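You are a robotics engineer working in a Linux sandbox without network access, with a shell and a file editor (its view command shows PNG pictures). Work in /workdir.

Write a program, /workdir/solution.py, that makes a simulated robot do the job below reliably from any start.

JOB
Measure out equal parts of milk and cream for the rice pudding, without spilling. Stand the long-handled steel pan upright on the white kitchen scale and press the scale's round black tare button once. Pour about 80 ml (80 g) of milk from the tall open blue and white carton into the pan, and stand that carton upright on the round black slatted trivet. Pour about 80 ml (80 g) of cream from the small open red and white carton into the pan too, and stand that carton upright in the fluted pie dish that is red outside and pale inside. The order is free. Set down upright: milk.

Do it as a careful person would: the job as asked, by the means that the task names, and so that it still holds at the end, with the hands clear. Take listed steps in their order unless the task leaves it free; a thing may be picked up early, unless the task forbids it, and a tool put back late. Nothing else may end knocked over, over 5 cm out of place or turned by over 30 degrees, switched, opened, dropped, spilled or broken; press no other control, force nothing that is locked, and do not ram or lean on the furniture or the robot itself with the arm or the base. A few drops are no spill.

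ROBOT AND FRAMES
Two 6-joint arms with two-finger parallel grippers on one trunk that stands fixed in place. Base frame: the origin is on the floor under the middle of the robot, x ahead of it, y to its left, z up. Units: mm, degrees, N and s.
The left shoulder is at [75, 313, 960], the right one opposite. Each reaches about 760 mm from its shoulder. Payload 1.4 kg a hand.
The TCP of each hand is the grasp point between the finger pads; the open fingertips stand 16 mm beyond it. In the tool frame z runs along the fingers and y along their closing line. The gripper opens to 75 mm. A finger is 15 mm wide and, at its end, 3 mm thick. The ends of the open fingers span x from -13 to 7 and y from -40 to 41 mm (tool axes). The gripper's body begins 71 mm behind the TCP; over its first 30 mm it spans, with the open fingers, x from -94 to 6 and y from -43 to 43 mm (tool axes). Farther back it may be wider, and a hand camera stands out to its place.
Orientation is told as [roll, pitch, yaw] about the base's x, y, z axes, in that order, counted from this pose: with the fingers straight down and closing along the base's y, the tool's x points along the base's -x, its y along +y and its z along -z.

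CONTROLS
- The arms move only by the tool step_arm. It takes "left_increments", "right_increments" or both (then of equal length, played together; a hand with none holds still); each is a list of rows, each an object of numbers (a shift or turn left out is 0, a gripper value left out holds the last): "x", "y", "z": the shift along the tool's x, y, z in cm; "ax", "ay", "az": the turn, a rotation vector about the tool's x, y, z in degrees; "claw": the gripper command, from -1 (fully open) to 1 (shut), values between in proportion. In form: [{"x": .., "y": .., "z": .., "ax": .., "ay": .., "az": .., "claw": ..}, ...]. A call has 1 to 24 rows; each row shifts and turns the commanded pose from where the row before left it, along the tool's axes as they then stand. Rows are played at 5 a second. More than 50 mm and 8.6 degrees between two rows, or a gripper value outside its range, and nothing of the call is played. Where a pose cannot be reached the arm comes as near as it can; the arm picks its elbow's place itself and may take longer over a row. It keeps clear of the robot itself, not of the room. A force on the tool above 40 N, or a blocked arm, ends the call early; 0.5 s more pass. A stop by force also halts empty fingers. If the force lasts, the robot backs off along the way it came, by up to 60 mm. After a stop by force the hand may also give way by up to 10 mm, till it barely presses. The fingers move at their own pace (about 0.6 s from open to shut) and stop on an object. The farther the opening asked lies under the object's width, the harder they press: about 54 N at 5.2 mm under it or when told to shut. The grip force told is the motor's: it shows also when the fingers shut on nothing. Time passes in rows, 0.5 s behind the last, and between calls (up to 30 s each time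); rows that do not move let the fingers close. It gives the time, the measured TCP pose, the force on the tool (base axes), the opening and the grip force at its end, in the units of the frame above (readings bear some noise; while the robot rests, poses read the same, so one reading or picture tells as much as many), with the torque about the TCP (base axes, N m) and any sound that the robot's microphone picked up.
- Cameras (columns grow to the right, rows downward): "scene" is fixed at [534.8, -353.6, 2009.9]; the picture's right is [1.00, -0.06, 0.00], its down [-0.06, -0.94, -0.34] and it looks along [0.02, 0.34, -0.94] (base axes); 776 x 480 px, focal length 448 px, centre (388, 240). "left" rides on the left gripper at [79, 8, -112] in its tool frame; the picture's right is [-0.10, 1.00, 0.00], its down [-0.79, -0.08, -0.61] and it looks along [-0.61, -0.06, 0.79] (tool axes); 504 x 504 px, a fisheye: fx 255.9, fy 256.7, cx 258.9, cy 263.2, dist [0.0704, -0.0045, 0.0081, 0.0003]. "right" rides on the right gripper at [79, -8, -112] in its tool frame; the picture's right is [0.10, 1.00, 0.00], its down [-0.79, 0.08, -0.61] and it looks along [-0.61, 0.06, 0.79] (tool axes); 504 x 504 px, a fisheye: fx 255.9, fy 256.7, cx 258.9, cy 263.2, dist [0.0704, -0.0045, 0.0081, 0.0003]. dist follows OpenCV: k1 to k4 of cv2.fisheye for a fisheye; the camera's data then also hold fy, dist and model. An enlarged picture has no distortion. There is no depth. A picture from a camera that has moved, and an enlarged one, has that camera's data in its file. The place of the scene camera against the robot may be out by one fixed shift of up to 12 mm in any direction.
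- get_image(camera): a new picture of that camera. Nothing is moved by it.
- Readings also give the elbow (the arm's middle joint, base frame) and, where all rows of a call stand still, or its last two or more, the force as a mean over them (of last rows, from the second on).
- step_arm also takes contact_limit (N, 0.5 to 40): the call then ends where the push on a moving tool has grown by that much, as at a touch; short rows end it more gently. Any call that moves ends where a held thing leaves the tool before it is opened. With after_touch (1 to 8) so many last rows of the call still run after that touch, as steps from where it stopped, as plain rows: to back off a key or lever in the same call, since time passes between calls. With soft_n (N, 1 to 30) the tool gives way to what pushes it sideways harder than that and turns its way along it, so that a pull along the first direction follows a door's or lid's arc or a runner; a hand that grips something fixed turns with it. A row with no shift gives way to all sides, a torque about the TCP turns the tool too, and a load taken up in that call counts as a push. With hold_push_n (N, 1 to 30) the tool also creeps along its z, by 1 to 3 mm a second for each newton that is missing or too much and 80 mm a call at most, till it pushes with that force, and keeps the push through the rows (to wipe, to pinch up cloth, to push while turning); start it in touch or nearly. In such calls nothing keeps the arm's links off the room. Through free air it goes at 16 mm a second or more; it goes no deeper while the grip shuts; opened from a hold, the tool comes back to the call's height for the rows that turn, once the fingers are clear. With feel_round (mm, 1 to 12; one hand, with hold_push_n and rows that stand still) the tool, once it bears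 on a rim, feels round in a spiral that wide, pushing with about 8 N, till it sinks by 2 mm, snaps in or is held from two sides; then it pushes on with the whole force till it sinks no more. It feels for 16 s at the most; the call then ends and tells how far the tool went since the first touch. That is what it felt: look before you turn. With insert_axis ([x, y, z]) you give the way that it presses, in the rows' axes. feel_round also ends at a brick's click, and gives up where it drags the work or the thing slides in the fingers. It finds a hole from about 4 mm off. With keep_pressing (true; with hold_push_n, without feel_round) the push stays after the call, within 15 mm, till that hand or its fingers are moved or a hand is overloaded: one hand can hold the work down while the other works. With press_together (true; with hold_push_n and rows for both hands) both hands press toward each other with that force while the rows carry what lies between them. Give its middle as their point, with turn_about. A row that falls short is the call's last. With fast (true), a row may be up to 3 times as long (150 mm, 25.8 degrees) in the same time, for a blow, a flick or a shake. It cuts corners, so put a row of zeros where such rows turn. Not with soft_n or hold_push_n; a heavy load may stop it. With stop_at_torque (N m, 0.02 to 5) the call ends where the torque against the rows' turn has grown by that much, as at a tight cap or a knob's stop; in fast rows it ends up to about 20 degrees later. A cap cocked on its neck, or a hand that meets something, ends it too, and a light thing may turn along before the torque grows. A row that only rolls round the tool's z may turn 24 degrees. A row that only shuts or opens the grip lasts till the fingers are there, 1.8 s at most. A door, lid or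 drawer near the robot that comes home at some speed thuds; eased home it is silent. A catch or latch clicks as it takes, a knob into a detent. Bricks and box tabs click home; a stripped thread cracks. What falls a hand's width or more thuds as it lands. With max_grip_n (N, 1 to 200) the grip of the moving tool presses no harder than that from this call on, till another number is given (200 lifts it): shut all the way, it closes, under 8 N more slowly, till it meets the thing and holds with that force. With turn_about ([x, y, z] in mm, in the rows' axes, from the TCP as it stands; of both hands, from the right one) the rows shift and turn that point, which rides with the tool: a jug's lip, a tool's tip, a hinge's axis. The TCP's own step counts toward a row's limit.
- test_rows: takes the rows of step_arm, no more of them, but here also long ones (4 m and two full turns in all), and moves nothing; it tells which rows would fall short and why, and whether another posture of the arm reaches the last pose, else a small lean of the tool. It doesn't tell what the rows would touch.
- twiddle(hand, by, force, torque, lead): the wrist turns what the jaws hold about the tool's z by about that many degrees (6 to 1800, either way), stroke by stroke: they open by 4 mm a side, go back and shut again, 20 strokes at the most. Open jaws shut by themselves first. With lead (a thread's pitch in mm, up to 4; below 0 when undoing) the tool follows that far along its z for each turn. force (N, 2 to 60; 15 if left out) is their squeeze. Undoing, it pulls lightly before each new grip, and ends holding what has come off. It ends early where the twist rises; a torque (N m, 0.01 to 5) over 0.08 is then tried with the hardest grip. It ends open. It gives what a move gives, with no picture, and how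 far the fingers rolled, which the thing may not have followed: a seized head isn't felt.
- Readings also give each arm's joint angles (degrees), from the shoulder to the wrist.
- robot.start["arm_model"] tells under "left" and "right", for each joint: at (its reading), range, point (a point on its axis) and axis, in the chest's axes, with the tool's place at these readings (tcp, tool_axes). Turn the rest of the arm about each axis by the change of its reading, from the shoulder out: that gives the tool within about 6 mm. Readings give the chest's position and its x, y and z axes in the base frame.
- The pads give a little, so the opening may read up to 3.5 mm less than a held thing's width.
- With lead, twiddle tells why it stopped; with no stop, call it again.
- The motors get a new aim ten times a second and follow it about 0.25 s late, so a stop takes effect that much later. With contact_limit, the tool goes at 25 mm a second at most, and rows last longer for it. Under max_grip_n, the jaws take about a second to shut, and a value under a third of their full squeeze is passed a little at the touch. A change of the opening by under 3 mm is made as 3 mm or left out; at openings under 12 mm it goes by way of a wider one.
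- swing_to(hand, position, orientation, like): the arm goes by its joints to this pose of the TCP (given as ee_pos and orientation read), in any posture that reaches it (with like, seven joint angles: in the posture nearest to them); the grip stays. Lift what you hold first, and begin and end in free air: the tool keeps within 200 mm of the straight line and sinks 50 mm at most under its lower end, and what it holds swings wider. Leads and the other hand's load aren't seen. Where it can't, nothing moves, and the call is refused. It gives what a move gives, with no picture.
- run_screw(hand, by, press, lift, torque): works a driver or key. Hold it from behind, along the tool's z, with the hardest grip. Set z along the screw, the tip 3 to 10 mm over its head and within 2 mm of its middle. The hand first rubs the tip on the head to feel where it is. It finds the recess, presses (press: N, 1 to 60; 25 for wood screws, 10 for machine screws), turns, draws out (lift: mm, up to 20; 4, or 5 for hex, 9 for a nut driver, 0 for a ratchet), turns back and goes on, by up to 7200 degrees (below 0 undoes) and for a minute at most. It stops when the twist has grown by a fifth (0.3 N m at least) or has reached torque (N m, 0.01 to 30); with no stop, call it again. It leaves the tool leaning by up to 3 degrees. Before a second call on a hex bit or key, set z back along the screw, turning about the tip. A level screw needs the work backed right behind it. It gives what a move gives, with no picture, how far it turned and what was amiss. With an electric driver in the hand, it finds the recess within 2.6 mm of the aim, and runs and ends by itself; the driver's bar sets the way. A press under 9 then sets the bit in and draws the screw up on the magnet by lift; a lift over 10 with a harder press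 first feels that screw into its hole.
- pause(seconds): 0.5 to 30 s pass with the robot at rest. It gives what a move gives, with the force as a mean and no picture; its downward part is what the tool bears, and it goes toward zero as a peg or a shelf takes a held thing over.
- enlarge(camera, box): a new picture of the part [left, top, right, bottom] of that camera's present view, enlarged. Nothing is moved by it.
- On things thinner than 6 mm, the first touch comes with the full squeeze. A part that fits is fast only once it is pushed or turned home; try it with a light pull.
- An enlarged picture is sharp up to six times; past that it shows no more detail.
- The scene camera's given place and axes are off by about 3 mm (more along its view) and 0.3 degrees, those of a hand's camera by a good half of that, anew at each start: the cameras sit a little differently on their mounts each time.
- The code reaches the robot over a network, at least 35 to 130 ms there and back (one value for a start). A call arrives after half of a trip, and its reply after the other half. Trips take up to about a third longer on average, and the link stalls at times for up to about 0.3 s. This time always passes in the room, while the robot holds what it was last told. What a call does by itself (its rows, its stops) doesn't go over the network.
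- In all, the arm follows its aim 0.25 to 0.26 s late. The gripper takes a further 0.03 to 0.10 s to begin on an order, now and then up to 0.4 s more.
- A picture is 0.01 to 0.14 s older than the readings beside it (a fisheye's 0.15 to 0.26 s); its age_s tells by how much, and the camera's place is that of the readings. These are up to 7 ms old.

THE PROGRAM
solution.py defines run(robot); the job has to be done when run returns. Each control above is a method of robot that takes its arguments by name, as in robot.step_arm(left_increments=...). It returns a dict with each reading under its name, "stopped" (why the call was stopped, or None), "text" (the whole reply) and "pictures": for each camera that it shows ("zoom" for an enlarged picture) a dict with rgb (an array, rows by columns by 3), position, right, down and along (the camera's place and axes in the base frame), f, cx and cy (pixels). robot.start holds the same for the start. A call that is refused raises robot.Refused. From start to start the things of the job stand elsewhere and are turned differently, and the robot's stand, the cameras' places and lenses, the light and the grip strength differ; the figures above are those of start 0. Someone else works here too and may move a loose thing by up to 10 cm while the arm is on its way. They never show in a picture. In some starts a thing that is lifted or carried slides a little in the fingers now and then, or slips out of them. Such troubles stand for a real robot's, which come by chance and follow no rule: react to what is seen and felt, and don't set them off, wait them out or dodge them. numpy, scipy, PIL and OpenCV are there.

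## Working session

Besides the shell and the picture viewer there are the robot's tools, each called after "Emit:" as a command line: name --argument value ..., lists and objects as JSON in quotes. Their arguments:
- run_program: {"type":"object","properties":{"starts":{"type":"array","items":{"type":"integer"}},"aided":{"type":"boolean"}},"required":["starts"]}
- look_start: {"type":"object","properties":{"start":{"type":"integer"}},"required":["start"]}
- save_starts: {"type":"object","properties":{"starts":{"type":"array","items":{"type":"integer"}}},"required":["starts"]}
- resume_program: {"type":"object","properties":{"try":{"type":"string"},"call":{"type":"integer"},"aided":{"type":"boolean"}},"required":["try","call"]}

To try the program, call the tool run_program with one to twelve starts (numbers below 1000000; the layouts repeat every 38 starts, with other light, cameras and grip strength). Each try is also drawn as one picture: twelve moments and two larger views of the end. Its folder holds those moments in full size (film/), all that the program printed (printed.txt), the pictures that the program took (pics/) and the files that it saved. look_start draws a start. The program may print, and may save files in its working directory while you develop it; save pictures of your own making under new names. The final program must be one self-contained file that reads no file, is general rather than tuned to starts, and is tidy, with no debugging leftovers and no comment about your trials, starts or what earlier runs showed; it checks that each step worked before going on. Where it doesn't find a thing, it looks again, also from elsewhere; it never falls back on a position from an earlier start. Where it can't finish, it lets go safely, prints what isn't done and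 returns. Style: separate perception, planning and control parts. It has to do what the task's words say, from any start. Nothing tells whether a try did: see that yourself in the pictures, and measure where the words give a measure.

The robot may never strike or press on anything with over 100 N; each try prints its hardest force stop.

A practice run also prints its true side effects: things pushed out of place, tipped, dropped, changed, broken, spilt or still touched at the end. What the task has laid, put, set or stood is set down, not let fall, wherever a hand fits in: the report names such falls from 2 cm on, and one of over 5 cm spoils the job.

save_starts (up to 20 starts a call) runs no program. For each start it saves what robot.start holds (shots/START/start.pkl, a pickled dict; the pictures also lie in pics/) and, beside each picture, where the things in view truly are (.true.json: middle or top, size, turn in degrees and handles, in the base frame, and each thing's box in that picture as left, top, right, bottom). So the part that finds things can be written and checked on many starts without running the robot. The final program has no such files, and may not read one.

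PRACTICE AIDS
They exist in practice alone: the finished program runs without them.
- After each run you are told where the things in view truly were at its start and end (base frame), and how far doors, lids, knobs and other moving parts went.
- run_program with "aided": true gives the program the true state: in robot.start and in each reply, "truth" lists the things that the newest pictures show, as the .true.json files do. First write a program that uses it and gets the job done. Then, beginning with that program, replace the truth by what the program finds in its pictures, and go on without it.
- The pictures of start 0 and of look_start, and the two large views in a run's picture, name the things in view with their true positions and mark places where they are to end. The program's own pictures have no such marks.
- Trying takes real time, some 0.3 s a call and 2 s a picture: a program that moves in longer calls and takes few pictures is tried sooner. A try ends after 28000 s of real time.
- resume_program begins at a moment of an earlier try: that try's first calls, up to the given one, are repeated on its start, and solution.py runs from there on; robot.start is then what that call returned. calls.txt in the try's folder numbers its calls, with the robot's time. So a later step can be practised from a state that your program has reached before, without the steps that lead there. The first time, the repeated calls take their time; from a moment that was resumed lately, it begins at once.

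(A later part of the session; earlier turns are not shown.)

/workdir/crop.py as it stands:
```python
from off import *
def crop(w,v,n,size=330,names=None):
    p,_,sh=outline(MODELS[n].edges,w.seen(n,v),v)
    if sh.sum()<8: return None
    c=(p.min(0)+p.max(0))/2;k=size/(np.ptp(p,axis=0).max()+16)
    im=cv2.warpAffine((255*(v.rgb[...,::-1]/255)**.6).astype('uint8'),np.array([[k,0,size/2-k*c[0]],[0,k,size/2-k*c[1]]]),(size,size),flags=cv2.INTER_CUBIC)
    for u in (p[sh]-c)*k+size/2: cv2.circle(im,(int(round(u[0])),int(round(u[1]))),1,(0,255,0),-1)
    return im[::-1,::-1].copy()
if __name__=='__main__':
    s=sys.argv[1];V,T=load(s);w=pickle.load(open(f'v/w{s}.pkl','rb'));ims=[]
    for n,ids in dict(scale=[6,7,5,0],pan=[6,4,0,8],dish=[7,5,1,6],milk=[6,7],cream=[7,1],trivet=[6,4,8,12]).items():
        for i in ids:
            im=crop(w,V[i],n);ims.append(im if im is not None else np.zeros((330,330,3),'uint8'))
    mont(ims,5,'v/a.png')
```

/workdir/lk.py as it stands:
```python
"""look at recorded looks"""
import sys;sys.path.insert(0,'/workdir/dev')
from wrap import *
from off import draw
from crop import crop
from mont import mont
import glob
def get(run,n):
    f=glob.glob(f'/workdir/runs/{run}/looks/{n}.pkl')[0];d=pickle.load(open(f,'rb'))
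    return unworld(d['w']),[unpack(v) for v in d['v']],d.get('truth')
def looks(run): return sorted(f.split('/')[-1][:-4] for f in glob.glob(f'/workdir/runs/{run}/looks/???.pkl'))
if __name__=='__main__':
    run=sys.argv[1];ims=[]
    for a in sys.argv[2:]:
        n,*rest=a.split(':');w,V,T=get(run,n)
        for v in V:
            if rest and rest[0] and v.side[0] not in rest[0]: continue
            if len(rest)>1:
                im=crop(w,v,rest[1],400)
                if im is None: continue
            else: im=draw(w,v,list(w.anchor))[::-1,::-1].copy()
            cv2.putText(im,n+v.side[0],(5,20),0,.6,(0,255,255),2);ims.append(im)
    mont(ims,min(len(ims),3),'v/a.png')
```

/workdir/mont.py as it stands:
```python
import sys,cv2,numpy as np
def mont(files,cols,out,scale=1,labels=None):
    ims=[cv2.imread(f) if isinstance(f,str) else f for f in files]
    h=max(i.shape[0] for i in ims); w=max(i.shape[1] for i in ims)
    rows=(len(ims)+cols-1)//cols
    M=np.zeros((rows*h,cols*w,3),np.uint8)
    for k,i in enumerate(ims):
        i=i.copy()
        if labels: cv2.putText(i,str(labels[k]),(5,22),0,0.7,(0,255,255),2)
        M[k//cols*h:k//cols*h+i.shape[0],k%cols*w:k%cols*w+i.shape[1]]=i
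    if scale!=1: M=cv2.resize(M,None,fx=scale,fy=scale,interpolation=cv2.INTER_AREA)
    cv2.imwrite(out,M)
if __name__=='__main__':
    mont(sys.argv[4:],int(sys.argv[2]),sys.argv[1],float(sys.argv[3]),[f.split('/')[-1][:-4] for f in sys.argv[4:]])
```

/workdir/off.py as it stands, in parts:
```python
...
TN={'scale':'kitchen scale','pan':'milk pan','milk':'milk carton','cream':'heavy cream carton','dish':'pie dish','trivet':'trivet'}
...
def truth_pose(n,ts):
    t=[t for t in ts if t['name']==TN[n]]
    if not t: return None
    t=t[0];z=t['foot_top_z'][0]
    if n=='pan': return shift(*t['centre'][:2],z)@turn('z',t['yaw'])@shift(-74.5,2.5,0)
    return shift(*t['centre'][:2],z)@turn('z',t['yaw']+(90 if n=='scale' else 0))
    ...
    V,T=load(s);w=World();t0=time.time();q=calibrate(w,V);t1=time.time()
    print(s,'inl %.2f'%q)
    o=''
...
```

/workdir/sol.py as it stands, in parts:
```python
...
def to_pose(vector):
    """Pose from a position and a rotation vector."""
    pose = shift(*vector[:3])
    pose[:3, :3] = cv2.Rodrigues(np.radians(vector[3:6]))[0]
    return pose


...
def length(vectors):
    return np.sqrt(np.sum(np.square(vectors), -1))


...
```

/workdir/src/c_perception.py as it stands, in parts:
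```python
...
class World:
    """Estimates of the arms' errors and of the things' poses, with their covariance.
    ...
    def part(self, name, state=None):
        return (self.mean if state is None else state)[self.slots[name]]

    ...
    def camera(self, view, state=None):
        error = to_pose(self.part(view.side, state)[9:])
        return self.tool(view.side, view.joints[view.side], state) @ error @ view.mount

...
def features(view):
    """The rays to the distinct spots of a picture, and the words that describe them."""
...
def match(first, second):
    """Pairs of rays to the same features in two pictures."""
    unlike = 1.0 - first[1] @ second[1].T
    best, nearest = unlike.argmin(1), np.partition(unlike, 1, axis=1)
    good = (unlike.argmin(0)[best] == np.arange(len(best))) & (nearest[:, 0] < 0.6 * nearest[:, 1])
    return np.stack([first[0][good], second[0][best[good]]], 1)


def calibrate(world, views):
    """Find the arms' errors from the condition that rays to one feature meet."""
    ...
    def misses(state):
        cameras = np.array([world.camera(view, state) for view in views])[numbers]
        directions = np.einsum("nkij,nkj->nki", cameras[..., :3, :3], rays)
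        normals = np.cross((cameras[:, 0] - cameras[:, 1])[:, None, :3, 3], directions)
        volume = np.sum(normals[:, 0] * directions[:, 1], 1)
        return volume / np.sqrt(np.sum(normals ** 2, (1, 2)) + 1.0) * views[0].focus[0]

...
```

```bash
cd /workdir; cat > t5.py <<'EOF'
from lk import *
from off import errs
from scipy.optimize import least_squares
def survey(run):
    D=[get(run,n) for n in looks(run)[:7]]
    return sum([d[1] for d in D],[]),{n:truth_pose(n,sum([d[2] for d in D],[])) for n in TN}
if __name__=='__main__':
  for s in sys.argv[1:]:
    V,T=survey('015_start'+s);w=World();q=calibrate(w,V);print(s,'inl %.2f'%q,w.part('left')[:9],w.part('right')[:9])
    F=[features(v) for v in V];E={}
    for i,j in itertools.combinations(range(14),2):
        r=match(F[i],F[j])
        if len(r)>=10: E[i,j]=r
    C0=np.array([w.camera(v) for v in V]);num=np.repeat(list(E),[len(r) for r in E.values()],0);rays=np.vstack(list(E.values()))
    def miss(x):
        C=np.array([c@to_pose(np.r_[0,0,0,y]) for c,y in zip(C0,x.reshape(-1,3))])[num];d=np.einsum('nkij,nkj->nki',C[...,:3,:3],rays);n=np.cross((C[:,0]-C[:,1])[:,None,:3,3],d)
        return np.sum(n[:,0]*d[:,1],1)/np.sqrt((n**2).sum((1,2))+1)*256
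    m=miss(np.zeros(42));print('  inl/view',[int(100*np.mean(abs(m[(num==k).any(1)])<1)) for k in range(14)],[int((num==k).any(1).sum()) for k in range(14)])
    f=least_squares(lambda x:np.r_[miss(x),x*3],np.zeros(42),loss='cauchy',f_scale=.7,max_nfev=15);print('  rot',length(f.x.reshape(-1,3)).round(2).tolist(),'%.2f'%np.mean(abs(f.fun)<1))
EOF
(python t5.py 0 1 & python t5.py 4 30; wait); grep -c . runs/015_start0/calls.txt; sed -n 1,32p runs/015_start0/calls.txt | awk '{printf "%s:%s ",$2,substr($4,1,3)}'
```

```text
0 inl 0.65 [ 0.   0.5  0.7  5.9 -1.6  1.1 15.4  0.3 -7.8] [  0.2   0.3  -0.    0.4   1.9  -2.4 -15.4  -0.3   7.8]
  inl/view [60, 70, 57, 67, 59, 67, 62, 67, 53, 69, 62, 68, 63, 70] [623, 683, 398, 623, 557, 704, 579, 538, 569, 633, 608, 759, 736, 764]
  rot [0.49, 0.38, 0.17, 0.6, 0.36, 0.6, 0.29, 0.39, 0.67, 0.31, 0.06, 0.46, 0.2, 0.41] 0.72
1 inl 0.71 [-0.1  0.3 -0.   0.  -1.5 -1.2  1.7  0.2 -1.7] [-0.1  0.8  0.1 -0.  -0.7  1.9 -1.7 -0.2  1.7]
  inl/view [71, 79, 72, 70, 67, 63, 68, 66, 80, 73, 64, 69, 69, 77] [741, 708, 479, 682, 629, 688, 727, 657, 737, 705, 660, 782, 782, 795]
  rot [0.17, 0.09, 0.11, 0.18, 0.21, 0.17, 0.15, 0.12, 0.07, 0.21, 0.15, 0.22, 0.19, 0.11] 0.74
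4 inl 0.66 [ 0.3  0.7  0.3 -1.5  1.1 -1.1 -4.5  0.1 -0. ] [ 0.2  0.7  0.5  0.2  1.2 -1.4  4.5 -0.1  0. ]
  inl/view [69, 67, 61, 66, 69, 59, 63, 68, 73, 65, 63, 59, 69, 62] [592, 507, 407, 481, 474, 502, 433, 383, 563, 518, 515, 509, 664, 572]
  rot [0.13, 0.19, 0.24, 0.18, 0.26, 0.22, 0.21, 0.19, 0.18, 0.26, 0.22, 0.19, 0.15, 0.24] 0.71
30 inl 0.71 [ 0.1  0.7  0.3 -2.2 -0.1 -1.4  7.4 -0.8  4.8] [ 0.2  0.7 -0.3 -7.5  2.5  0.4 -7.4  0.8 -4.8]
  inl/view [73, 76, 67, 62, 69, 70, 70, 67, 74, 71, 71, 67, 75, 76] [727, 892, 528, 777, 719, 804, 718, 696, 772, 776, 769, 950, 824, 896]
  rot [0.16, 0.61, 0.27, 0.42, 0.35, 0.56, 0.29, 0.66, 0.21, 0.31, 0.2, 0.63, 0.14, 0.51] 0.75
250
2.7:ste 4.0:swi 5.0:swi 7.8:ste 8.8:pau 8.8:get 8.9:get 12.3:ste 13.4:pau 13.4:get 13.5:get 16.3:ste 17.3:pau 17.4:get 17.4:get 20.2:ste 21.3:pau 21.3:get 21.4:get 24.8:ste 25.8:pau 26.9:pau 26.9:get 27.0:get 29.8:ste 30.8:pau 30.9:get 30.9:get 34.0:ste 35.0:pau 35.0:get 35.1:get 
```

```bash
cd /workdir; ls; wc -l src/*; cat build.sh; cat devsol.py
```

```text
__pycache__
build.sh
cmdoff.py
crop.py
crop2.py
dev
devsol.py
dry.py
ed.py
err1.py
feas.py
fr.py
k0.py
lg.sh
lk.py
meas.py
mon.sh
mont.py
ocr0.py
ocr1.py
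ocr2.py
off.py
pics
plan0.py
plan1.py
plan2.py
runs
sfm0.py
sfm1.py
sfm2.py
shape.py
shots
sim.py
sol.py
solution.py
src
start0
summ.py
t1.py
t2.py
t3.py
t4.py
t5.py
v
  190 src/a_geometry.py
  152 src/b_models.py
  444 src/c_perception.py
   58 src/d_display.py
  390 src/e_planning.py
  237 src/f_control.py
  389 src/g_job.py
 1860 total
#!/bin/bash
cd /workdir; cat src/[a-z]_*.py > sol.py
import sys; sys.path.insert(0,'/workdir/dev')
import wrap
def run(robot): wrap.run(robot)
```

```bash
cd /workdir; cat src/a_geometry.py src/b_models.py
```

```text
"""Measure milk and cream into a pan on a kitchen scale.

Units are mm, degrees, N and g. A pose is a 4 x 4 matrix, or a stack of them.
The parts are: geometry, models of the things, perception, planning, control
and the job itself.
"""
import contextlib
import functools
import itertools

import cv2
import numpy as np
from scipy.optimize import least_squares
from scipy.sparse import csr_matrix
from scipy.sparse.csgraph import dijkstra
from scipy.spatial import ConvexHull, cKDTree
from scipy.spatial.distance import cdist
from scipy.spatial.transform import Rotation


class Trouble(Exception):
    """A step of the job cannot be done."""


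class Setback(Trouble):
    """A step has gone wrong in a way that another try may put right."""


class Lost(Setback):
    """The thing that is named is not where it was thought to be."""


# ---------------------------------------------------------------------------
# Geometry
# ---------------------------------------------------------------------------

SIDES = ("left", "right")
UP = np.array([0.0, 0.0, 1.0])
COUNTER = 900.0
UPPER_ARM, FOREARM, WRIST = 264.0, (245.0, 60.0), 74.0
OPENING = 75.0


def other(side):
    return SIDES[1 - SIDES.index(side)]


def table(*axes):
    """All combinations of the given values, as one array for each."""
    return [part.ravel() for part in np.meshgrid(*axes, indexing="ij")]


def shift(x=0.0, y=0.0, z=0.0):
    offset = np.stack(np.broadcast_arrays(x, y, z), -1)
    pose = np.tile(np.eye(4), offset.shape[:-1] + (1, 1))
    pose[..., :3, 3] = offset
    return pose


def turn(axis, degrees):
    """Rotation about the axis "x", "y" or "z"."""
    angle = np.radians(degrees)
    i, j = {"x": (1, 2), "y": (2, 0), "z": (0, 1)}[axis]
    pose = np.tile(np.eye(4), np.shape(angle) + (1, 1))
    pose[..., i, i] = pose[..., j, j] = np.cos(angle)
    pose[..., j, i] = np.sin(angle)
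    pose[..., i, j] = -np.sin(angle)
    return pose


def to_pose(vector):
    """Pose from a position and a rotation vector."""
    pose = shift(*vector[:3])
    pose[:3, :3] = cv2.Rodrigues(np.radians(vector[3:6]))[0]
    return pose


def to_vector(pose):
    return np.r_[pose[:3, 3], Rotation.from_matrix(pose[:3, :3]).as_rotvec(degrees=True)]


def inverse(pose):
    return np.linalg.inv(pose)


def carry(pose, points):
    """Points given in the frame of a pose, in the frame outside it."""
    return points @ np.swapaxes(pose[..., :3, :3], -1, -2) + pose[..., None, :3, 3]


def length(vectors):
    return np.sqrt(np.sum(np.square(vectors), -1))


def heading(vector):
    return np.degrees(np.arctan2(vector[..., 1], vector[..., 0]))


def wrap(degrees):
    return (degrees + 180.0) % 360.0 - 180.0


def lean(pose):
    return np.degrees(np.arccos(np.clip(pose[..., 2, 2], -1, 1)))


def between(start, end, parts):
    return start + np.multiply.outer(parts, end - start)


LEVEL_TOOL = turn("y", 90.0)
WRIST_TO_TCP = shift(44.0, 0.0, 166.3)
LENS, FINGERTIP = np.array([79.0, 0.0, -112.0]), np.array([4.0, 0.0, 16.0])


def hand_pose(x=0.0, y=0.0, z=0.0, yaw=0.0, dip=0.0, roll=0.0):
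    """The tool at a place, heading for yaw and pointing down by dip."""
    return shift(x, y, z) @ turn("z", yaw) @ turn("y", dip) @ turn("x", roll) @ LEVEL_TOOL


def hand_state(tool):
    """The six values from which hand_pose makes a tool pose."""
    attitude = Rotation.from_matrix((tool @ LEVEL_TOOL.T)[:3, :3])
    return np.r_[tool[:3, 3], attitude.as_euler("ZYX", degrees=True)]


def arm_frames(side, joints):
    """Shoulder, elbow, forearm end, wrist and tool frames, by the readings."""
    sign = -1.0 if side == "left" else 1.0
    q = np.moveaxis(np.asarray(joints, float), -1, 0)
    shoulder = shift(60.0, -300.0 * sign, 960.0) @ turn("z", sign * q[0]) @ shift(20.0)
    elbow = shoulder @ turn("y", q[1]) @ shift(z=UPPER_ARM) @ turn("y", q[2] - 90.0)
    forearm = elbow @ shift(FOREARM[0], 0.0, FOREARM[1]) @ turn("y", q[3])
    wrist = forearm @ shift(WRIST) @ turn("z", sign * (90.0 - q[4])) @ turn("x", sign * q[5])
    return shoulder, elbow, forearm, wrist, wrist @ LEVEL_TOOL @ WRIST_TO_TCP


def arm_joints(side, tool):
    """Joint angles for tool poses, NaN where they are out of reach."""
    sign = -1.0 if side == "left" else 1.0
    wrist = shift(-60.0, 300.0 * sign, -960.0) @ tool @ inverse(LEVEL_TOOL @ WRIST_TO_TCP)
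    swing = heading(wrist[..., :3, 3])
    m = turn("z", -swing) @ wrist
    pitch = np.arctan2(-m[..., 2, 0], m[..., 0, 0])
    yaw = np.degrees(np.arcsin(np.clip(m[..., 1, 0], -1, 1)))
    roll = np.degrees(np.arctan2(-m[..., 1, 2], m[..., 1, 1]))
    out = m[..., 0, 3] - 20.0 - WRIST * np.cos(pitch)
    up = m[..., 2, 3] + WRIST * np.sin(pitch)
    lower = np.hypot(*FOREARM)
    cosine = (out ** 2 + up ** 2 - UPPER_ARM ** 2 - lower ** 2) / (2 * UPPER_ARM * lower)
    bend = np.arccos(np.where(abs(cosine) <= 1, cosine, np.nan))
    q2 = np.degrees(np.arctan2(out, up) - np.arctan2(lower * np.sin(bend), UPPER_ARM + lower * cosine))
    q3 = np.degrees(bend + np.arctan2(FOREARM[1], FOREARM[0]))
    q4 = wrap(np.degrees(pitch) - q2 - q3 + 90.0)
    return np.stack([sign * swing, q2, q3, q4, 90.0 - sign * yaw, sign * roll], -1)



FINGER_BALLS = 32
COARSE_BALLS = np.r_[0:32:4, 15, 31:54]


def hand_balls(gap):
    """Balls as rows of middle and radius that cover the gripper, its fingers first."""
    finger = []
    for z, count in ((12.0, 2), (0.0, 3), (-14.0, 3), (-30.0, 4), (-50.0, 4)):
        radius = 5.6 - 0.1 * z
        finger += [(x, gap / 2 + radius - 1, z, radius) for x in np.linspace(7 - radius, z - 28 + radius, count)]
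    body = [(x, y, -85.0, 18.0) for x in (-78.0, -44.0, -10.0) for y in (-28.0, 0.0, 28.0)]
    rest = [(-44, 0, -122, 35), (-44, 0, -166, 42), (10, 0, -120, 16), (45, 0, -120, 14), (79, 0, -120, 21)]
    return np.vstack([finger, np.multiply(finger, (1, -1, 1, 1)), body, rest])


def place_balls(pose, balls):
    middles = carry(pose, balls[:, :3])
    return np.concatenate([middles, np.broadcast_to(balls[:, 3:], middles.shape[:-1] + (1,))], -1)


def arm_balls(frames, gap):
    """Balls that cover an arm with the given frames, from the fingers to the elbow."""
    _, elbow, forearm, _, tool = frames
    links = np.array([(x, 0, FOREARM[1], 36) for x in (200, 160, 120, 80, 40)] + [(0, 0, 10, 55)], float)
    return np.concatenate([place_balls(tool, hand_balls(gap)),
                           place_balls(forearm, np.array([(0.0, 0, 0, 45), (WRIST, 0, 25, 42)])),
                           place_balls(elbow, links)], -2)


def ball_distance(points, balls):
    """Distance from points to the nearest of some balls."""
    return (cdist(points.reshape(-1, 3), balls[:, :3]) - balls[:, 3]).min(1).reshape(points.shape[:-1])

# ---------------------------------------------------------------------------
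# Models of the things: each has its origin in the middle of its foot
# ---------------------------------------------------------------------------

EDGE_STEP = 6.0


def line(start, end, face=UP, next_face=-UP):
    """Edge points as rows of place, tangent and the normals of the two faces."""
    start, end = np.array(start, float), np.array(end, float)
    count = max(2, int(length(end - start) / EDGE_STEP))
    places = start + np.outer((np.arange(count) + 0.5) / count, end - start)
    rest = np.r_[(end - start) / length(end - start), face, next_face]
    return np.c_[places, np.tile(rest, (count, 1))]


def arc(centre, radius, start=0.0, end=360.0, wall=0):
    """A level arc; with wall = 1 or -1 the top or the foot of an outer wall."""
    count = max(3, int(np.radians(end - start) * max(radius, 15.0) / EDGE_STEP))
    angle = np.radians(start + (end - start) * (np.arange(count) + 0.5) / count)
    out = np.c_[np.cos(angle), np.sin(angle), 0 * angle]
    up = np.tile(UP, (count, 1))
    return np.c_[centre + radius * out, np.cross(up, out), up * (wall or 1), out if wall else -up]


def rectangle(centre, depth, width, corner=0.0, wall=0):
    """A level rectangle, with wall as for an arc."""
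    parts, half = [], np.array([depth, width, 0.0]) / 2
    for quarter in range(4):
        out, along = turn("z", 90.0 * quarter)[:3, :2].T
        middle, run = centre + out * half, along * (abs(along) @ half - corner)
        parts.append(line(middle - run, middle + run, UP * (wall or 1), out if wall else -UP))
        if corner:
            parts.append(arc(middle + run - out * corner, corner, 90.0 * quarter, 90.0 * quarter + 90.0, wall))
    return np.vstack(parts)


def rod(start, end, across, depth, sides):
    """The long edges of a round rod, of which two make its outline from any side."""
    start, end = np.array(start, float), np.array(end, float)
    first = np.array([0.0, 1.0, 0.0])
    second = np.cross(end - start, first) / length(end - start)
    angle = np.arange(2 * sides + 1)[:, None] * np.pi / sides
    places = across * np.cos(angle) * first + depth * np.sin(angle) * second
    normals = depth * np.cos(angle) * first + across * np.sin(angle) * second
    return np.vstack([line(start + places[k], end + places[k], normals[k - 1], normals[k + 1])
                      for k in range(1, 2 * sides, 2)])


def lathe(profile):
    """The level edges of a turned body whose profile is given as radii and heights, from its foot up."""
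    profile, parts = np.array(profile, float), []
    runs = np.diff(profile, axis=0)
    for (radius, z), faces in zip(profile[1:], zip(runs, runs[1:])):
        part = arc(z * UP, radius, wall=1)
        parts.append(np.hstack([part[:, :6], *[rise * part[:, 9:] - run * UP for run, rise in faces]]))
    return np.vstack(parts)


def ring(radius, z, count):
    angle = np.linspace(0.0, 2 * np.pi, count, endpoint=False)
    return np.c_[radius * np.cos(angle), radius * np.sin(angle), np.full(count, z)]


def walls(middle, half, rounding):
    """Points on the upright walls of a box with rounded upright edges."""
    half = np.array(half)
    points = np.transpose(table(*[np.linspace(-size, size, int(size / 20.0) + 2) for size in half]))
    points = points[(abs(points[:, :2]) == half[:2]).any(1)]
    core = points[:, :2].clip(rounding - half[:2], half[:2] - rounding)
    out = points[:, :2] - core
    return np.c_[core + out * rounding / (length(out)[:, None] + 1e-9), points[:, 2]] + middle


class Model:
    """What a thing looks like and the room it takes up.

    edges: its outline; rims: the part of it that is the same however the thing
    is turned; patches: (colour, points, share of them that show it); mark:
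    (colour, points) that tell how it is turned; solids: boxes with rounded
    upright edges as (middle, half size, rounding); symmetry: the turn after
    which it looks the same, 0 for a round thing; flips: turns that only a close
    fit tells apart; crispness: the share of its outline that pictures usually show.
    """

    width = 7.4

    def __init__(self, edges, solids, symmetry, rims=None, patches=(), mark=None, flips=(0.0,), crispness=0.88):
        self.edges, self.solids, self.symmetry, self.crispness = np.vstack(edges), solids, symmetry, crispness
        self.rims, self.patches, self.mark, self.flips = rims, patches, mark, flips
        self.skin = np.vstack([walls(*solid) for solid in solids])

    def distance(self, pose, points):
        """Distance from points to the thing at a pose, below zero inside it."""
        inside, nearest = carry(inverse(pose), points.reshape(-1, 3)), np.inf
        for middle, half, rounding in self.solids:
            x, y, z = (abs(inside - middle) - half + (rounding, rounding, 0.0)).T
            flat = np.hypot(x.clip(0), y.clip(0)) + np.maximum(x, y).clip(max=0) - rounding
            nearest = np.minimum(nearest, np.hypot(flat.clip(0), z.clip(0)) + np.maximum(flat, z).clip(max=0))
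        return nearest.reshape(points.shape[:-1])


class Carton(Model):
    """An open carton with a short spout in the middle of its flat top."""

    def __init__(self, width, height, colour):
        self.width, self.height = width, height
        self.lip = np.array([10.0, 0.0, height + 13.0])
        edges = [rectangle(0 * UP, width, width, wall=-1), rectangle(height * UP, width, width, wall=1)]
        for quarter in range(4):
            a, b = turn("z", 90.0 * quarter)[:3, :2].T
            edges.append(line((a + b) * width / 2, (a + b) * width / 2 + height * UP, a, b))
        core = np.vstack([ring(0.3 * width, z, 4) for z in np.linspace(0.1, 0.9, 5) * height])
        solids = [(UP * height / 2, (width / 2 + 1, width / 2 + 1, height / 2), 0.0),
                  (UP * (height + 6.5), (12.0, 12.0, 6.5), 12.0)]
        super().__init__(edges, solids, 90.0, patches=[(colour + " or pale", core, 1.0), (colour, core, 0.15)])


PAN_RIM, PAN_HEIGHT = 70.0, 72.0
SCALE_TOP, PLATFORM = 18.0, np.array([18.0, 0.0, 18.0])
DISPLAY, BUTTON = np.array([-86.0, 0.0, 18.0]), np.array([-86.0, -55.0, 21.0])
TRIVET_TOP, DISH_FLOOR = 18.0, 7.0

MODELS = {
    "scale": Model(
        [rectangle(16.5 * UP, 218.0, 170.0, 17.0, wall=1), rectangle(12.0 * UP, 220.0, 170.0, 17.0, wall=-1),
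         rectangle(DISPLAY, 22.0, 60.0), arc(BUTTON - 2.5 * UP, 8.5)],
        [(9.0 * UP, (110.0, 85.0, 9.0), 17.0)], 180.0, flips=(0.0, 180.0),
        patches=[("pale", np.vstack([ring(75.0, SCALE_TOP, 12), ring(35.0, SCALE_TOP, 6)]), 1.0)]),
    "dish": Model(
        [arc(42.5 * UP, 128.0)], [(22.5 * UP, (130.0, 130.0, 22.5), 130.0)], 0.0,
        rims=arc(42.5 * UP, 128.0),
        patches=[("pale", np.vstack([ring(105.0, 43.0, 12), ring(50.0, 43.0, 6)]), 1.0),
                 ("red", ring(110.0, 15.0, 16), 0.1)]),
    "milk": Carton(66.8, 220.5, "blue"),
    "cream": Carton(53.3, 120.5, "red"),
    "pan": Model(
        [arc(PAN_HEIGHT * UP, PAN_RIM, -60.0, 240.0), rod((105.0, 0.0, 59.0), (205.0, 0.0, 82.0), 14.0, 11.0, 8),
         rod((78.0, 0.0, 54.0), (103.0, 0.0, 58.5), 11.5, 8.5, 8), rod(5.0 * UP, 60.0 * UP, 65.7, 65.7, 24),
         lathe([(0.0, 0.0), (61.0, 0.0), (64.3, 1.5), (65.7, 5.0), (65.7, 60.0)])],
        [(38.0 * UP, (71.0, 71.0, 38.0), 71.0), ((105.0, 0.0, 60.0), (40.0, 14.0, 18.0), 5.0),
         ((180.0, 0.0, 79.0), (40.0, 17.0, 20.0), 10.0)], 360.0, crispness=0.74,
        rims=arc(PAN_HEIGHT * UP, PAN_RIM), mark=("pale", ring(5.0, 57.0, 6) + (88.0, 0.0, 0.0))),
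    "trivet": Model(
        [arc(17.0 * UP, 89.5, wall=1), arc(10.0 * UP, 89.5, wall=-1), arc(17.0 * UP, 82.0)],
        [(9.0 * UP, (90.0, 90.0, 9.0), 90.0)], 0.0, crispness=0.66,
        rims=np.vstack([arc(17.0 * UP, 89.5), arc(17.0 * UP, 82.0)]),
        patches=[("dull", np.vstack([ring(80.0, TRIVET_TOP, 12), ring(40.0, TRIVET_TOP, 6)]), 0.8),
                 ("striped", np.vstack([ring(65.0, TRIVET_TOP, 12), ring(30.0, TRIVET_TOP, 6)]), 0.7)]),
}
```

```bash
cd /workdir; cat src/c_perception.py
```

```text
# ---------------------------------------------------------------------------
# Perception
# ---------------------------------------------------------------------------

def camera_pose(picture):
    pose = shift(*picture["position"])
    axes = np.array([picture["right"], picture["down"], picture["along"]]).T
    pose[:3, :3] = Rotation.from_matrix(axes).as_matrix()
    return pose


def sample(image, pixels):
    """Image values at an array of pixels."""
    flat = pixels.reshape(-1, 2).astype(np.float32)
    grid = np.resize(flat, (len(flat) // 512 + 1, 512, 2))
    values = cv2.remap(image, grid, None, cv2.INTER_LINEAR)
    return values.reshape(grid.shape[0] * 512, -1)[:len(flat)].reshape(pixels.shape[:-1] + image.shape[2:])


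def ramp(value, low, high):
    return np.clip((value - low) / (high - low), 0.0, 1.0)


class View:
    """A picture of a hand camera, with the joint readings and openings of both arms."""

    def __init__(self, side, picture, mount, joints, gaps):
        self.side, self.mount, self.gaps = side, mount, gaps
        self.joints = {**joints, side: arm_joints(side, camera_pose(picture) @ inverse(mount))}
        self.rgb = np.asarray(picture["rgb"], np.uint8)
        self.focus = np.array([picture["f"], picture.get("fy", picture["f"])])
        self.centre = np.array([picture["cx"], picture["cy"]]) - 0.5
        self.fisheye = picture.get("dist")
        self._maps = {}

    def _stretch(self, angle):
        return np.polyval([*self.fisheye[::-1], 1.0], angle * angle)

    def pixels(self, points):
        """Pixels of points in the camera's frame."""
        if self.fisheye is None:
            return points[..., :2] / np.maximum(points[..., 2:], 1.0) * self.focus + self.centre
        radius = np.hypot(points[..., 0], points[..., 1]) + 1e-9
        angle = np.minimum(np.arctan2(radius, points[..., 2]), 1.6)
        return points[..., :2] * (angle * self._stretch(angle) / radius)[..., None] * self.focus + self.centre

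    def rays(self, pixels):
        """Directions of a fisheye's pixels in the camera's frame."""
        flat = (pixels - self.centre) / self.focus
        angle = radius = length(flat) + 1e-9
        for _ in range(6):
            angle = radius / self._stretch(angle)
        return np.c_[flat * (np.sin(angle) / radius)[:, None], np.cos(angle)]

    def layer(self, name):
        """A map over the picture: "smooth", "clear", "edges", "striped" or a colour."""
        if name not in self._maps:
            if " or " in name:
                self._maps[name] = np.maximum(*map(self.layer, name.split(" or ")))
            else:
                makers = {"smooth": self._smooth, "clear": self._clear, "edges": self._edges, "striped": self._striped}
                self._maps[name] = makers[name]() if name in makers else self._colour(name)
        return self._maps[name]

    def _smooth(self):
        return 4.0 * (cv2.GaussianBlur(np.float32(self.rgb), (0, 0), 0.7) + 8.0) ** 0.75

    def _clear(self):
        """Where neither the gripper nor the lens's border is in the way."""
        hidden = np.zeros(self.rgb.shape[:2], np.uint8)
        inner = self.gaps[self.side] / 2
        finger = np.array([(8, inner - 1, 17), (-14, inner - 1, 17), (8, inner + 4, 17), (8, inner - 1, -70),
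                           (-94, inner - 1, -70), (8, inner + 26, -66), (-60, inner + 26, -66)], float)
        body = np.array(list(itertools.product((-94, 8), (-60, 0, 60), (-60, -101, -140))), float)
        for part in (finger, finger * (1, -1, 1), body):
            outline = self.pixels(carry(inverse(self.mount), part)).clip(-4000, 4000)
            cv2.fillConvexPoly(hidden, cv2.convexHull(outline.astype(np.int32)), 1)
        hidden[[0, -1]] = hidden[:, [0, -1]] = 1
        if self.fisheye is not None:
            rows, columns = np.indices(hidden.shape)
            hidden[np.hypot(columns - self.centre[0], rows - self.centre[1]) > 1.15 * self.focus[0]] = 1
        return 1.0 - cv2.dilate(hidden, np.ones((7, 7), np.uint8)).astype(np.float32)

    def _edges(self):
        """Edge directions as doubled angles, so that clutter averages out."""
        smooth = cv2.GaussianBlur(self.layer("smooth"), (0, 0), 0.7)
        dx, dy = cv2.Sobel(smooth, -1, 1, 0) / 8, cv2.Sobel(smooth, -1, 0, 1) / 8
        xx, yy, xy = (dx * dx).mean(2), (dy * dy).mean(2), (dx * dy).mean(2)
        field = np.dstack([xx - yy, 2 * xy]) / (xx + yy + 25.0)[..., None]
        return cv2.GaussianBlur(field, (0, 0), 1.2)

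    def _striped(self):
        return ramp(length(cv2.GaussianBlur(self.layer("edges"), (0, 0), 2.0)), 0.1, 0.3)

    def _colour(self, name):
        red, green, blue = np.moveaxis(cv2.GaussianBlur(np.float32(self.rgb), (0, 0), 1.0) + 8.0, 2, 0)
        if name == "red":
            return ramp(red / np.maximum(green, blue), 2.0, 2.7) * ramp(red, 45.0, 70.0)
        if name == "blue":
            return ramp(blue / red, 1.3, 1.8) * ramp(blue, 35.0, 55.0)
        if name == "pale":
            return ramp(green, 70.0, 120.0) * ramp(green / red, 0.55, 0.7)
        return ramp(-green, -230.0, -110.0)


class World:
    """Estimates of the arms' errors and of the things' poses, with their covariance.

    An arm has six joint offsets, a shift of its base and an error of its
    camera's mount. A thing has a pose: in the base frame, or in the frame of
    the tool that holds it.
    """

    ARM_SPREAD = [0.7, 0.7, 0.7, 4.0, 2.0, 3.0, 20.0, 6.0, 5.0, 1.1, 1.1, 1.1, 0.12, 0.12, 0.12]
    ARM_DRIFT = [0.08, 0.1, 0.1, 0.18, 0.14, 0.14] + [0.0] * 9
    RESTING = [8.0, 8.0, 0.3, 0.1, 0.1, 5.0]
    GRIPPED = [5.0, 2.5, 5.0, 3.0, 6.0, 3.0]

    def __init__(self):
        self.slots = {side: np.arange(15) + 15 * k for k, side in enumerate(SIDES)}
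        self.slots.update({name: np.arange(6) + 30 + 6 * k for k, name in enumerate(MODELS)})
        self.mean = np.zeros(30 + 6 * len(MODELS))
        self.covariance = np.diag(np.square(self.ARM_SPREAD * 2 + self.RESTING * len(MODELS)))
        self.anchor, self.holder = {}, {}

    def part(self, name, state=None):
        return (self.mean if state is None else state)[self.slots[name]]

    def frames(self, side, joints, state=None):
        """The true frames of an arm at the given readings."""
        error = self.part(side, state)
        return [shift(*error[6:9]) @ frame for frame in arm_frames(side, joints + error[:6])]

    def tool(self, side, joints, state=None):
        return self.frames(side, joints, state)[-1]

    def joints(self, side, tool):
        """The readings at which the tool truly has the given poses."""
        error = self.part(side)
        return arm_joints(side, shift(*-error[6:9]) @ tool) - error[:6]

    def camera(self, view, state=None):
        error = to_pose(self.part(view.side, state)[9:])
        return self.tool(view.side, view.joints[view.side], state) @ error @ view.mount

    def pose(self, name, state=None):
        """A thing's pose in the base frame, or in the tool's frame if it is held."""
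        error = to_pose(self.part(name, state))
        pose = error @ self.anchor[name]
        if name not in self.holder:
            pose[:3, 3] = self.anchor[name][:3, 3] + error[:3, 3]
        return pose

    def placed(self, name, view, state=None):
        """A thing's pose in the base frame at the time of a view."""
        pose, side = self.pose(name, state), self.holder.get(name)
        return self.tool(side, view.joints[side], state) @ pose if side else pose

    def seen(self, name, view, state=None):
        """A thing's pose in the frame of a view's camera."""
        return inverse(self.camera(view, state)) @ self.placed(name, view, state)

    def resting(self):
        return [name for name in self.anchor if name not in self.holder]

    def copy(self):
        twin = World()
        twin.adopt(self)
        return twin

    def adopt(self, twin):
        self.mean, self.covariance = twin.mean.copy(), twin.covariance.copy()
        self.anchor, self.holder = dict(twin.anchor), dict(twin.holder)

    def put(self, name, pose, holder=None):
        """Start a new estimate of a thing's pose."""
        slot = self.slots[name]
        self.anchor[name], self.mean[slot] = pose, 0.0
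        self.covariance[slot] = self.covariance[:, slot] = 0.0
        self.covariance[slot, slot] = np.square(self.GRIPPED if holder else self.RESTING)
        self.holder.pop(name, None)
        if holder:
            self.holder[name] = holder

    def drift(self):
        """Allow for the arms' errors changing with posture and load, and for things shifting."""
        for name, slot in self.slots.items():
            spread = self.ARM_DRIFT if name in SIDES else self.GRIPPED if name in self.holder else self.RESTING
            self.covariance[slot, slot] += np.square(spread) * (1.0 if name in SIDES else 0.05)

    def slope(self, function, state, slots):
        """Value of a function of the state, and its slope in the given entries."""
        value = function(state)
        steps = 0.01 * np.eye(len(state))[slots]
        return value, np.stack([function(state + step) - value for step in steps], -1) / 0.01

    def refine(self, state, measures):
        """One robust Gauss-Newton step; measures are (slots, slope, error, weight)."""
        information = np.linalg.inv(self.covariance)
        pull = information @ (self.mean - state)
        for slots, slope, error, weight in measures:
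            information[np.ix_(slots, slots)] += slope.T @ (slope * weight[:, None])
            pull[slots] += slope.T @ (weight * error)
        covariance = np.linalg.inv(information)
        return state + covariance @ pull, (covariance + covariance.T) / 2


def features(view):
    """The rays to the distinct spots of a picture, and the words that describe them."""
    grey = (16.0 * np.sqrt(view.rgb.mean(2))).clip(0, 255).astype(np.uint8)
    sift = cv2.SIFT_create(1200, contrastThreshold=0.015)
    spots, words = sift.detectAndCompute(grey, view.layer("clear").astype(np.uint8))
    if len(spots) < 3:
        return np.zeros((3, 3)), np.zeros((3, 128))
    return view.rays(np.array([spot.pt for spot in spots]) - 0.25), np.sqrt(words / (words.sum(1)[:, None] + 1e-6))


def match(first, second):
    """Pairs of rays to the same features in two pictures."""
    unlike = 1.0 - first[1] @ second[1].T
    best, nearest = unlike.argmin(1), np.partition(unlike, 1, axis=1)
    good = (unlike.argmin(0)[best] == np.arange(len(best))) & (nearest[:, 0] < 0.6 * nearest[:, 1])
    return np.stack([first[0][good], second[0][best[good]]], 1)


def calibrate(world, views):
    """Find the arms' errors from the condition that rays to one feature meet."""
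    found = [features(view) for view in views]
    pairs = {(i, j): match(found[i], found[j]) for i, j in itertools.combinations(range(len(views)), 2)}
    pairs = {key: rays for key, rays in pairs.items() if len(rays) >= 10}
    if not pairs:
        raise Trouble("the hand cameras show too little to calibrate the arms")
    numbers, rays = np.repeat(list(pairs), [len(rays) for rays in pairs.values()], 0), np.vstack(list(pairs.values()))

    def misses(state):
        cameras = np.array([world.camera(view, state) for view in views])[numbers]
        directions = np.einsum("nkij,nkj->nki", cameras[..., :3, :3], rays)
        normals = np.cross((cameras[:, 0] - cameras[:, 1])[:, None, :3, 3], directions)
        volume = np.sum(normals[:, 0] * directions[:, 1], 1)
        return volume / np.sqrt(np.sum(normals ** 2, (1, 2)) + 1.0) * views[0].focus[0]

    state, slots = world.mean, np.arange(30)
    for width in (25, 20, 15, 10, 7, 5, 3, 2, 1.5, 1, 1, 1, 0.7, 0.7, 0.7):
        miss, slope = world.slope(misses, state, slots)
        weight = 0.15 / (width + miss ** 2 / width) ** 2
        state, covariance = world.refine(state, [(slots, slope, -miss, weight)])
    world.mean, world.covariance = state, covariance
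    return np.mean(abs(miss) < 1.0)


def outline(edges, seen, view):
    """Pixels and normals of edge points for poses in a camera's frame, and which of them show."""
    eye = -np.einsum("...ji,...j->...i", seen[..., :3, :3], seen[..., :3, 3])[..., None, :] - edges[:, :3]
    shown = (np.sum(eye * edges[:, 6:9], -1) > 0) != (np.sum(eye * edges[:, 9:12], -1) > 0)
    pixels = view.pixels(carry(seen, edges[:, :3]))
    along = view.pixels(carry(seen, edges[:, :3] + edges[:, 3:6])) - pixels
    normals = along[..., ::-1] * (1, -1) / (length(along)[..., None] + 1e-9)
    return pixels, normals, shown & (sample(view.layer("clear"), pixels) > 0.5)


def edge_score(world, edges, poses, views, points=64):
    """How well edges in the pictures run along the outline, for each pose."""
    edges = edges[::max(1, len(edges) // points)]
    total, count = 0.0, 6.0 * len(views)
    for view in views:
        pixels, normals, shown = outline(edges, inverse(world.camera(view)) @ poses, view)
        field, (x, y) = sample(view.layer("edges"), pixels), np.moveaxis(normals, -1, 0)
        total += np.sum(shown * (field[..., 0] * (x * x - y * y) + field[..., 1] * 2 * x * y), -1)
        count += shown.sum(-1)
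    return np.maximum(total / count, 0.0)


def colour_score(world, patches, poses, views):
    """How well the colours in the pictures suit a model's patches, for each pose."""
    score = np.ones(len(poses))
    for colour, points, share in patches:
        total, count = 0.0, 0.1 * len(points) * len(views)
        for view in views:
            pixels = view.pixels(carry(inverse(world.camera(view)) @ poses, points))
            clear = sample(view.layer("clear"), pixels)
            total += np.sum(clear * sample(view.layer(colour), pixels), -1)
            count += clear.sum(-1)
        score *= np.minimum(total / count / share, 1.0)
    return score


def grid(centre, reach, step, yaws=(0.0,)):
    """Upright poses around a place."""
    x, y, yaw = table(*[centre[k] + np.arange(-reach[k], reach[k] + 1, step) for k in (0, 1)], yaws)
    return shift(x, y, centre[2]) @ turn("z", yaw)


def search(world, name, views, centre, reach):
    """Upright poses within reach of a place that suit the pictures, the best first."""
    model = MODELS[name]
    poses = grid(centre, reach, 7.0)
    for rival in set(world.resting()) - {name}:
        inside = MODELS[rival].distance(world.pose(rival), poses[:, :3, 3] + 9.0 * UP) < 0
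        poses = poses[~inside | (centre[2] > COUNTER + 5.0) | inside.all()]
    scores = colour_score(world, model.patches, poses, views)
    if model.rims is not None:
        likely = scores >= 0.3 * scores.max()
        poses = poses[likely]
        scores = scores[likely] * edge_score(world, model.rims, poses, views, 24)
    found = []
    for _ in range(4):
        pose = poses[scores.argmax()]
        scores = scores * (length(poses[:, :2, 3] - pose[:2, 3]) > 45.0)
        wide = 6.0 if model.rims is not None else 30.0
        for span, step, turns in ((wide, 6.0, np.arange(0.0, model.symmetry or 1.0, 8.0)),
                                  (6.0, 2.0, np.arange(-6.0, 6.1, 2.0) if model.symmetry else np.zeros(1))):
            near = grid(pose[:3, 3], (span, span), step, heading(pose[:3, 0]) + turns)
            fits = edge_score(world, model.edges, near, views, 64 if model.rims is None else 200)
            marks = colour_score(world, [(*model.mark, 1.0)], near, views) if model.mark else 0.0
            pose = near[(fits * (1.0 + 0.3 * marks)).argmax()]
        found.append((fits.max() * colour_score(world, model.patches, pose[None], views)[0], pose))
    found.sort(key=lambda entry: -entry[0])
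    return [pose @ turn("z", flip) for score, pose in found if score >= 0.6 * found[0][0] for flip in model.flips]


def in_sight(world, name, view):
    """Which of a thing's edge points are hidden neither by any of the things nor by the other arm."""
    points, far = carry(world.placed(name, view), MODELS[name].edges[::3, :3]), other(view.side)
    rays = between(points, world.camera(view)[:3, 3], np.linspace(0.01, 0.9, 30))
    gaps = ball_distance(rays, arm_balls(world.frames(far, view.joints[far]), view.gaps[far]))
    for thing in world.anchor:
        gaps = np.minimum(gaps, MODELS[thing].distance(world.placed(thing, view), rays) + 11.0 * (thing == name))
    return np.repeat(gaps.min(0) > 0.0, 3)[:len(MODELS[name].edges)]


def measure_edges(view, pixels, normals, radius):
    """Distance along each normal to the strongest edge nearby, and its strength."""
    offsets = np.arange(-radius - 1.0, radius + 1.1, 0.5)
    profile = sample(view.layer("smooth"), pixels[:, None] + offsets[:, None] * normals[:, None])
    change, offsets = length(profile[:, 2:] - profile[:, :-2]), offsets[1:-1]
    peak = np.zeros(change.shape, bool)
    peak[:, 1:-1] = (change[:, 1:-1] >= change[:, :-2]) & (change[:, 1:-1] >= change[:, 2:])
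    worth = peak * np.sqrt(change) * np.exp(-0.5 * (offsets / radius) ** 2)
    best, rows = worth.argmax(1).clip(1, len(offsets) - 2), np.arange(len(pixels))
    before, top, after = (change[rows, best + k] for k in (-1, 0, 1))
    between = np.clip(0.25 * (after - before) / np.maximum(2 * top - before - after, 1e-3), -0.25, 0.25)
    return offsets[best] + between, top * peak[rows, best]


def align(world, name, views):
    """Fit a thing's outline to the pictures.

    Returns the world so corrected, the number of distinct outline points in
    view and the quality of the fit, which is about 1 for the true pose.
    """
    fitted, edges = world.copy(), MODELS[name].edges
    sights = [in_sight(world, name, view) for view in views]
    for radius in (15, 11) * (name in world.holder) + (7, 5, 4, 3, 3, 2, 2):
        measures, count, hits = [], 0.0, 0.0
        for view, sight in zip(views, sights):
            pixels, normals, shown = outline(edges, fitted.seen(name, view), view)
            shown &= sight
            if shown.sum() < 6:
                continue
            points, pixels, normals = edges[shown, :3], pixels[shown], normals[shown]
            error, strength = measure_edges(view, pixels, normals, radius)
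            owners = {view.side, name, world.holder.get(name, name)}
            slots = np.sort(np.concatenate([world.slots[owner] for owner in owners]))
            seen, motion = world.slope(lambda state: world.seen(name, view, state), fitted.mean, slots)
            gradient = np.stack([np.sum((view.pixels(carry(seen, points) + step) - pixels) * normals, 1)
                                 for step in 0.01 * np.eye(3)], 1) / 0.01
            slope = np.einsum("ni,ijk,nj->nk", gradient, motion[:3], np.c_[points, np.ones(len(points))])
            distinct = 1.0 / np.exp(-cdist(pixels, pixels, "sqeuclidean") / 6.0).sum(1)
            weight = distinct * ramp(strength, 4.0, 25.0) / (1.0 + (2.0 * error / radius) ** 2) ** 2
            measures.append((slots, slope, error, weight * min(1.0, 25.0 / distinct.sum())))
            count, hits = count + distinct.sum(), hits + distinct @ ((abs(error) < 1.2) & (strength > 6.0))
        fitted.mean, fitted.covariance = world.refine(fitted.mean, measures)
    return fitted, count, hits / max(count, 1.0) / MODELS[name].crispness


FEW_POINTS, GOOD_FIT, FAIR_FIT = 20.0, 0.8, 0.68


def best_fit(world, name, views, poses):
    """The best of the fits that begin at the given poses, and its quality."""
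    fits = []
    for pose in poses:
        trial = world.copy()
        trial.put(name, pose, world.holder.get(name))
        fitted, count, quality = align(trial, name, views)
        fits.append((fitted, quality * min(1.0, count / (3.0 * FEW_POINTS))))
    return max(fits, key=lambda fit: fit[1])


def detect(world, name, views):
    """Look for a thing all over the counter; tells whether it is found."""
    fitted, quality = best_fit(world, name, views, search(world, name, views, (600.0, 0.0, COUNTER), (320.0, 560.0)))
    if quality > FAIR_FIT:
        world.adopt(fitted)
    return quality > FAIR_FIT


def track(world, name, views):
    """Follow a known thing, which may have been moved or have slid; tells whether it is seen."""
    fitted, count, quality = align(world, name, views)
    if count < FEW_POINTS:
        return False
    if quality < GOOD_FIT:
        if name in world.holder:
            x, pitch = table((-12.0, 0.0, 12.0), (-14.0, 0.0, 14.0))
            poses = shift(x) @ turn("y", pitch) @ world.pose(name)
        else:
            poses = search(world, name, views, world.pose(name)[:3, 3], (126.0, 126.0))
        moved, new_quality = best_fit(world, name, views, poses)
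        if new_quality > max(quality + 0.15, GOOD_FIT):
            fitted, quality = moved, new_quality
    if quality > FAIR_FIT:
        world.adopt(fitted)
    return quality > FAIR_FIT


def follow_print(world, name, earlier, view):
    """Follow a held carton by its print from one picture of its hand to the next; tells whether that worked."""
    model, held, lens = MODELS[name], world.pose(name), view.mount
    rays = match(features(earlier), features(view)) @ lens[:3, :3].T
    points = np.tile(lens[:3, 3], (len(rays), 1))
    for _ in range(20):
        points = points + model.distance(held, points).clip(max=50.0)[:, None] * rays[:, 0]
    printed = model.distance(held, points) < 0.5
    if printed.sum() < 7:
        return False

    def motion(slide):
        return shift(slide[0], 0.0, slide[1]) @ turn("y", slide[2])

    def misses(slide):
        sights = carry(motion(slide), points[printed]) - lens[:3, 3]
        return (sights / length(sights)[:, None] - rays[printed, 1]) * view.focus[0]

    slide = np.zeros(3)
    for width in (20.0, 4.0, 1.0):
        slide = least_squares(lambda slide: np.r_[misses(slide).ravel(), 0.1 * slide], slide,
                              loss="cauchy", f_scale=width).x
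    agreed = length(misses(slide)) < 2.0
    if agreed.sum() < max(6, 0.5 * len(agreed)):
        return False
    world.put(name, motion(slide) @ held, view.side)
    return True
```

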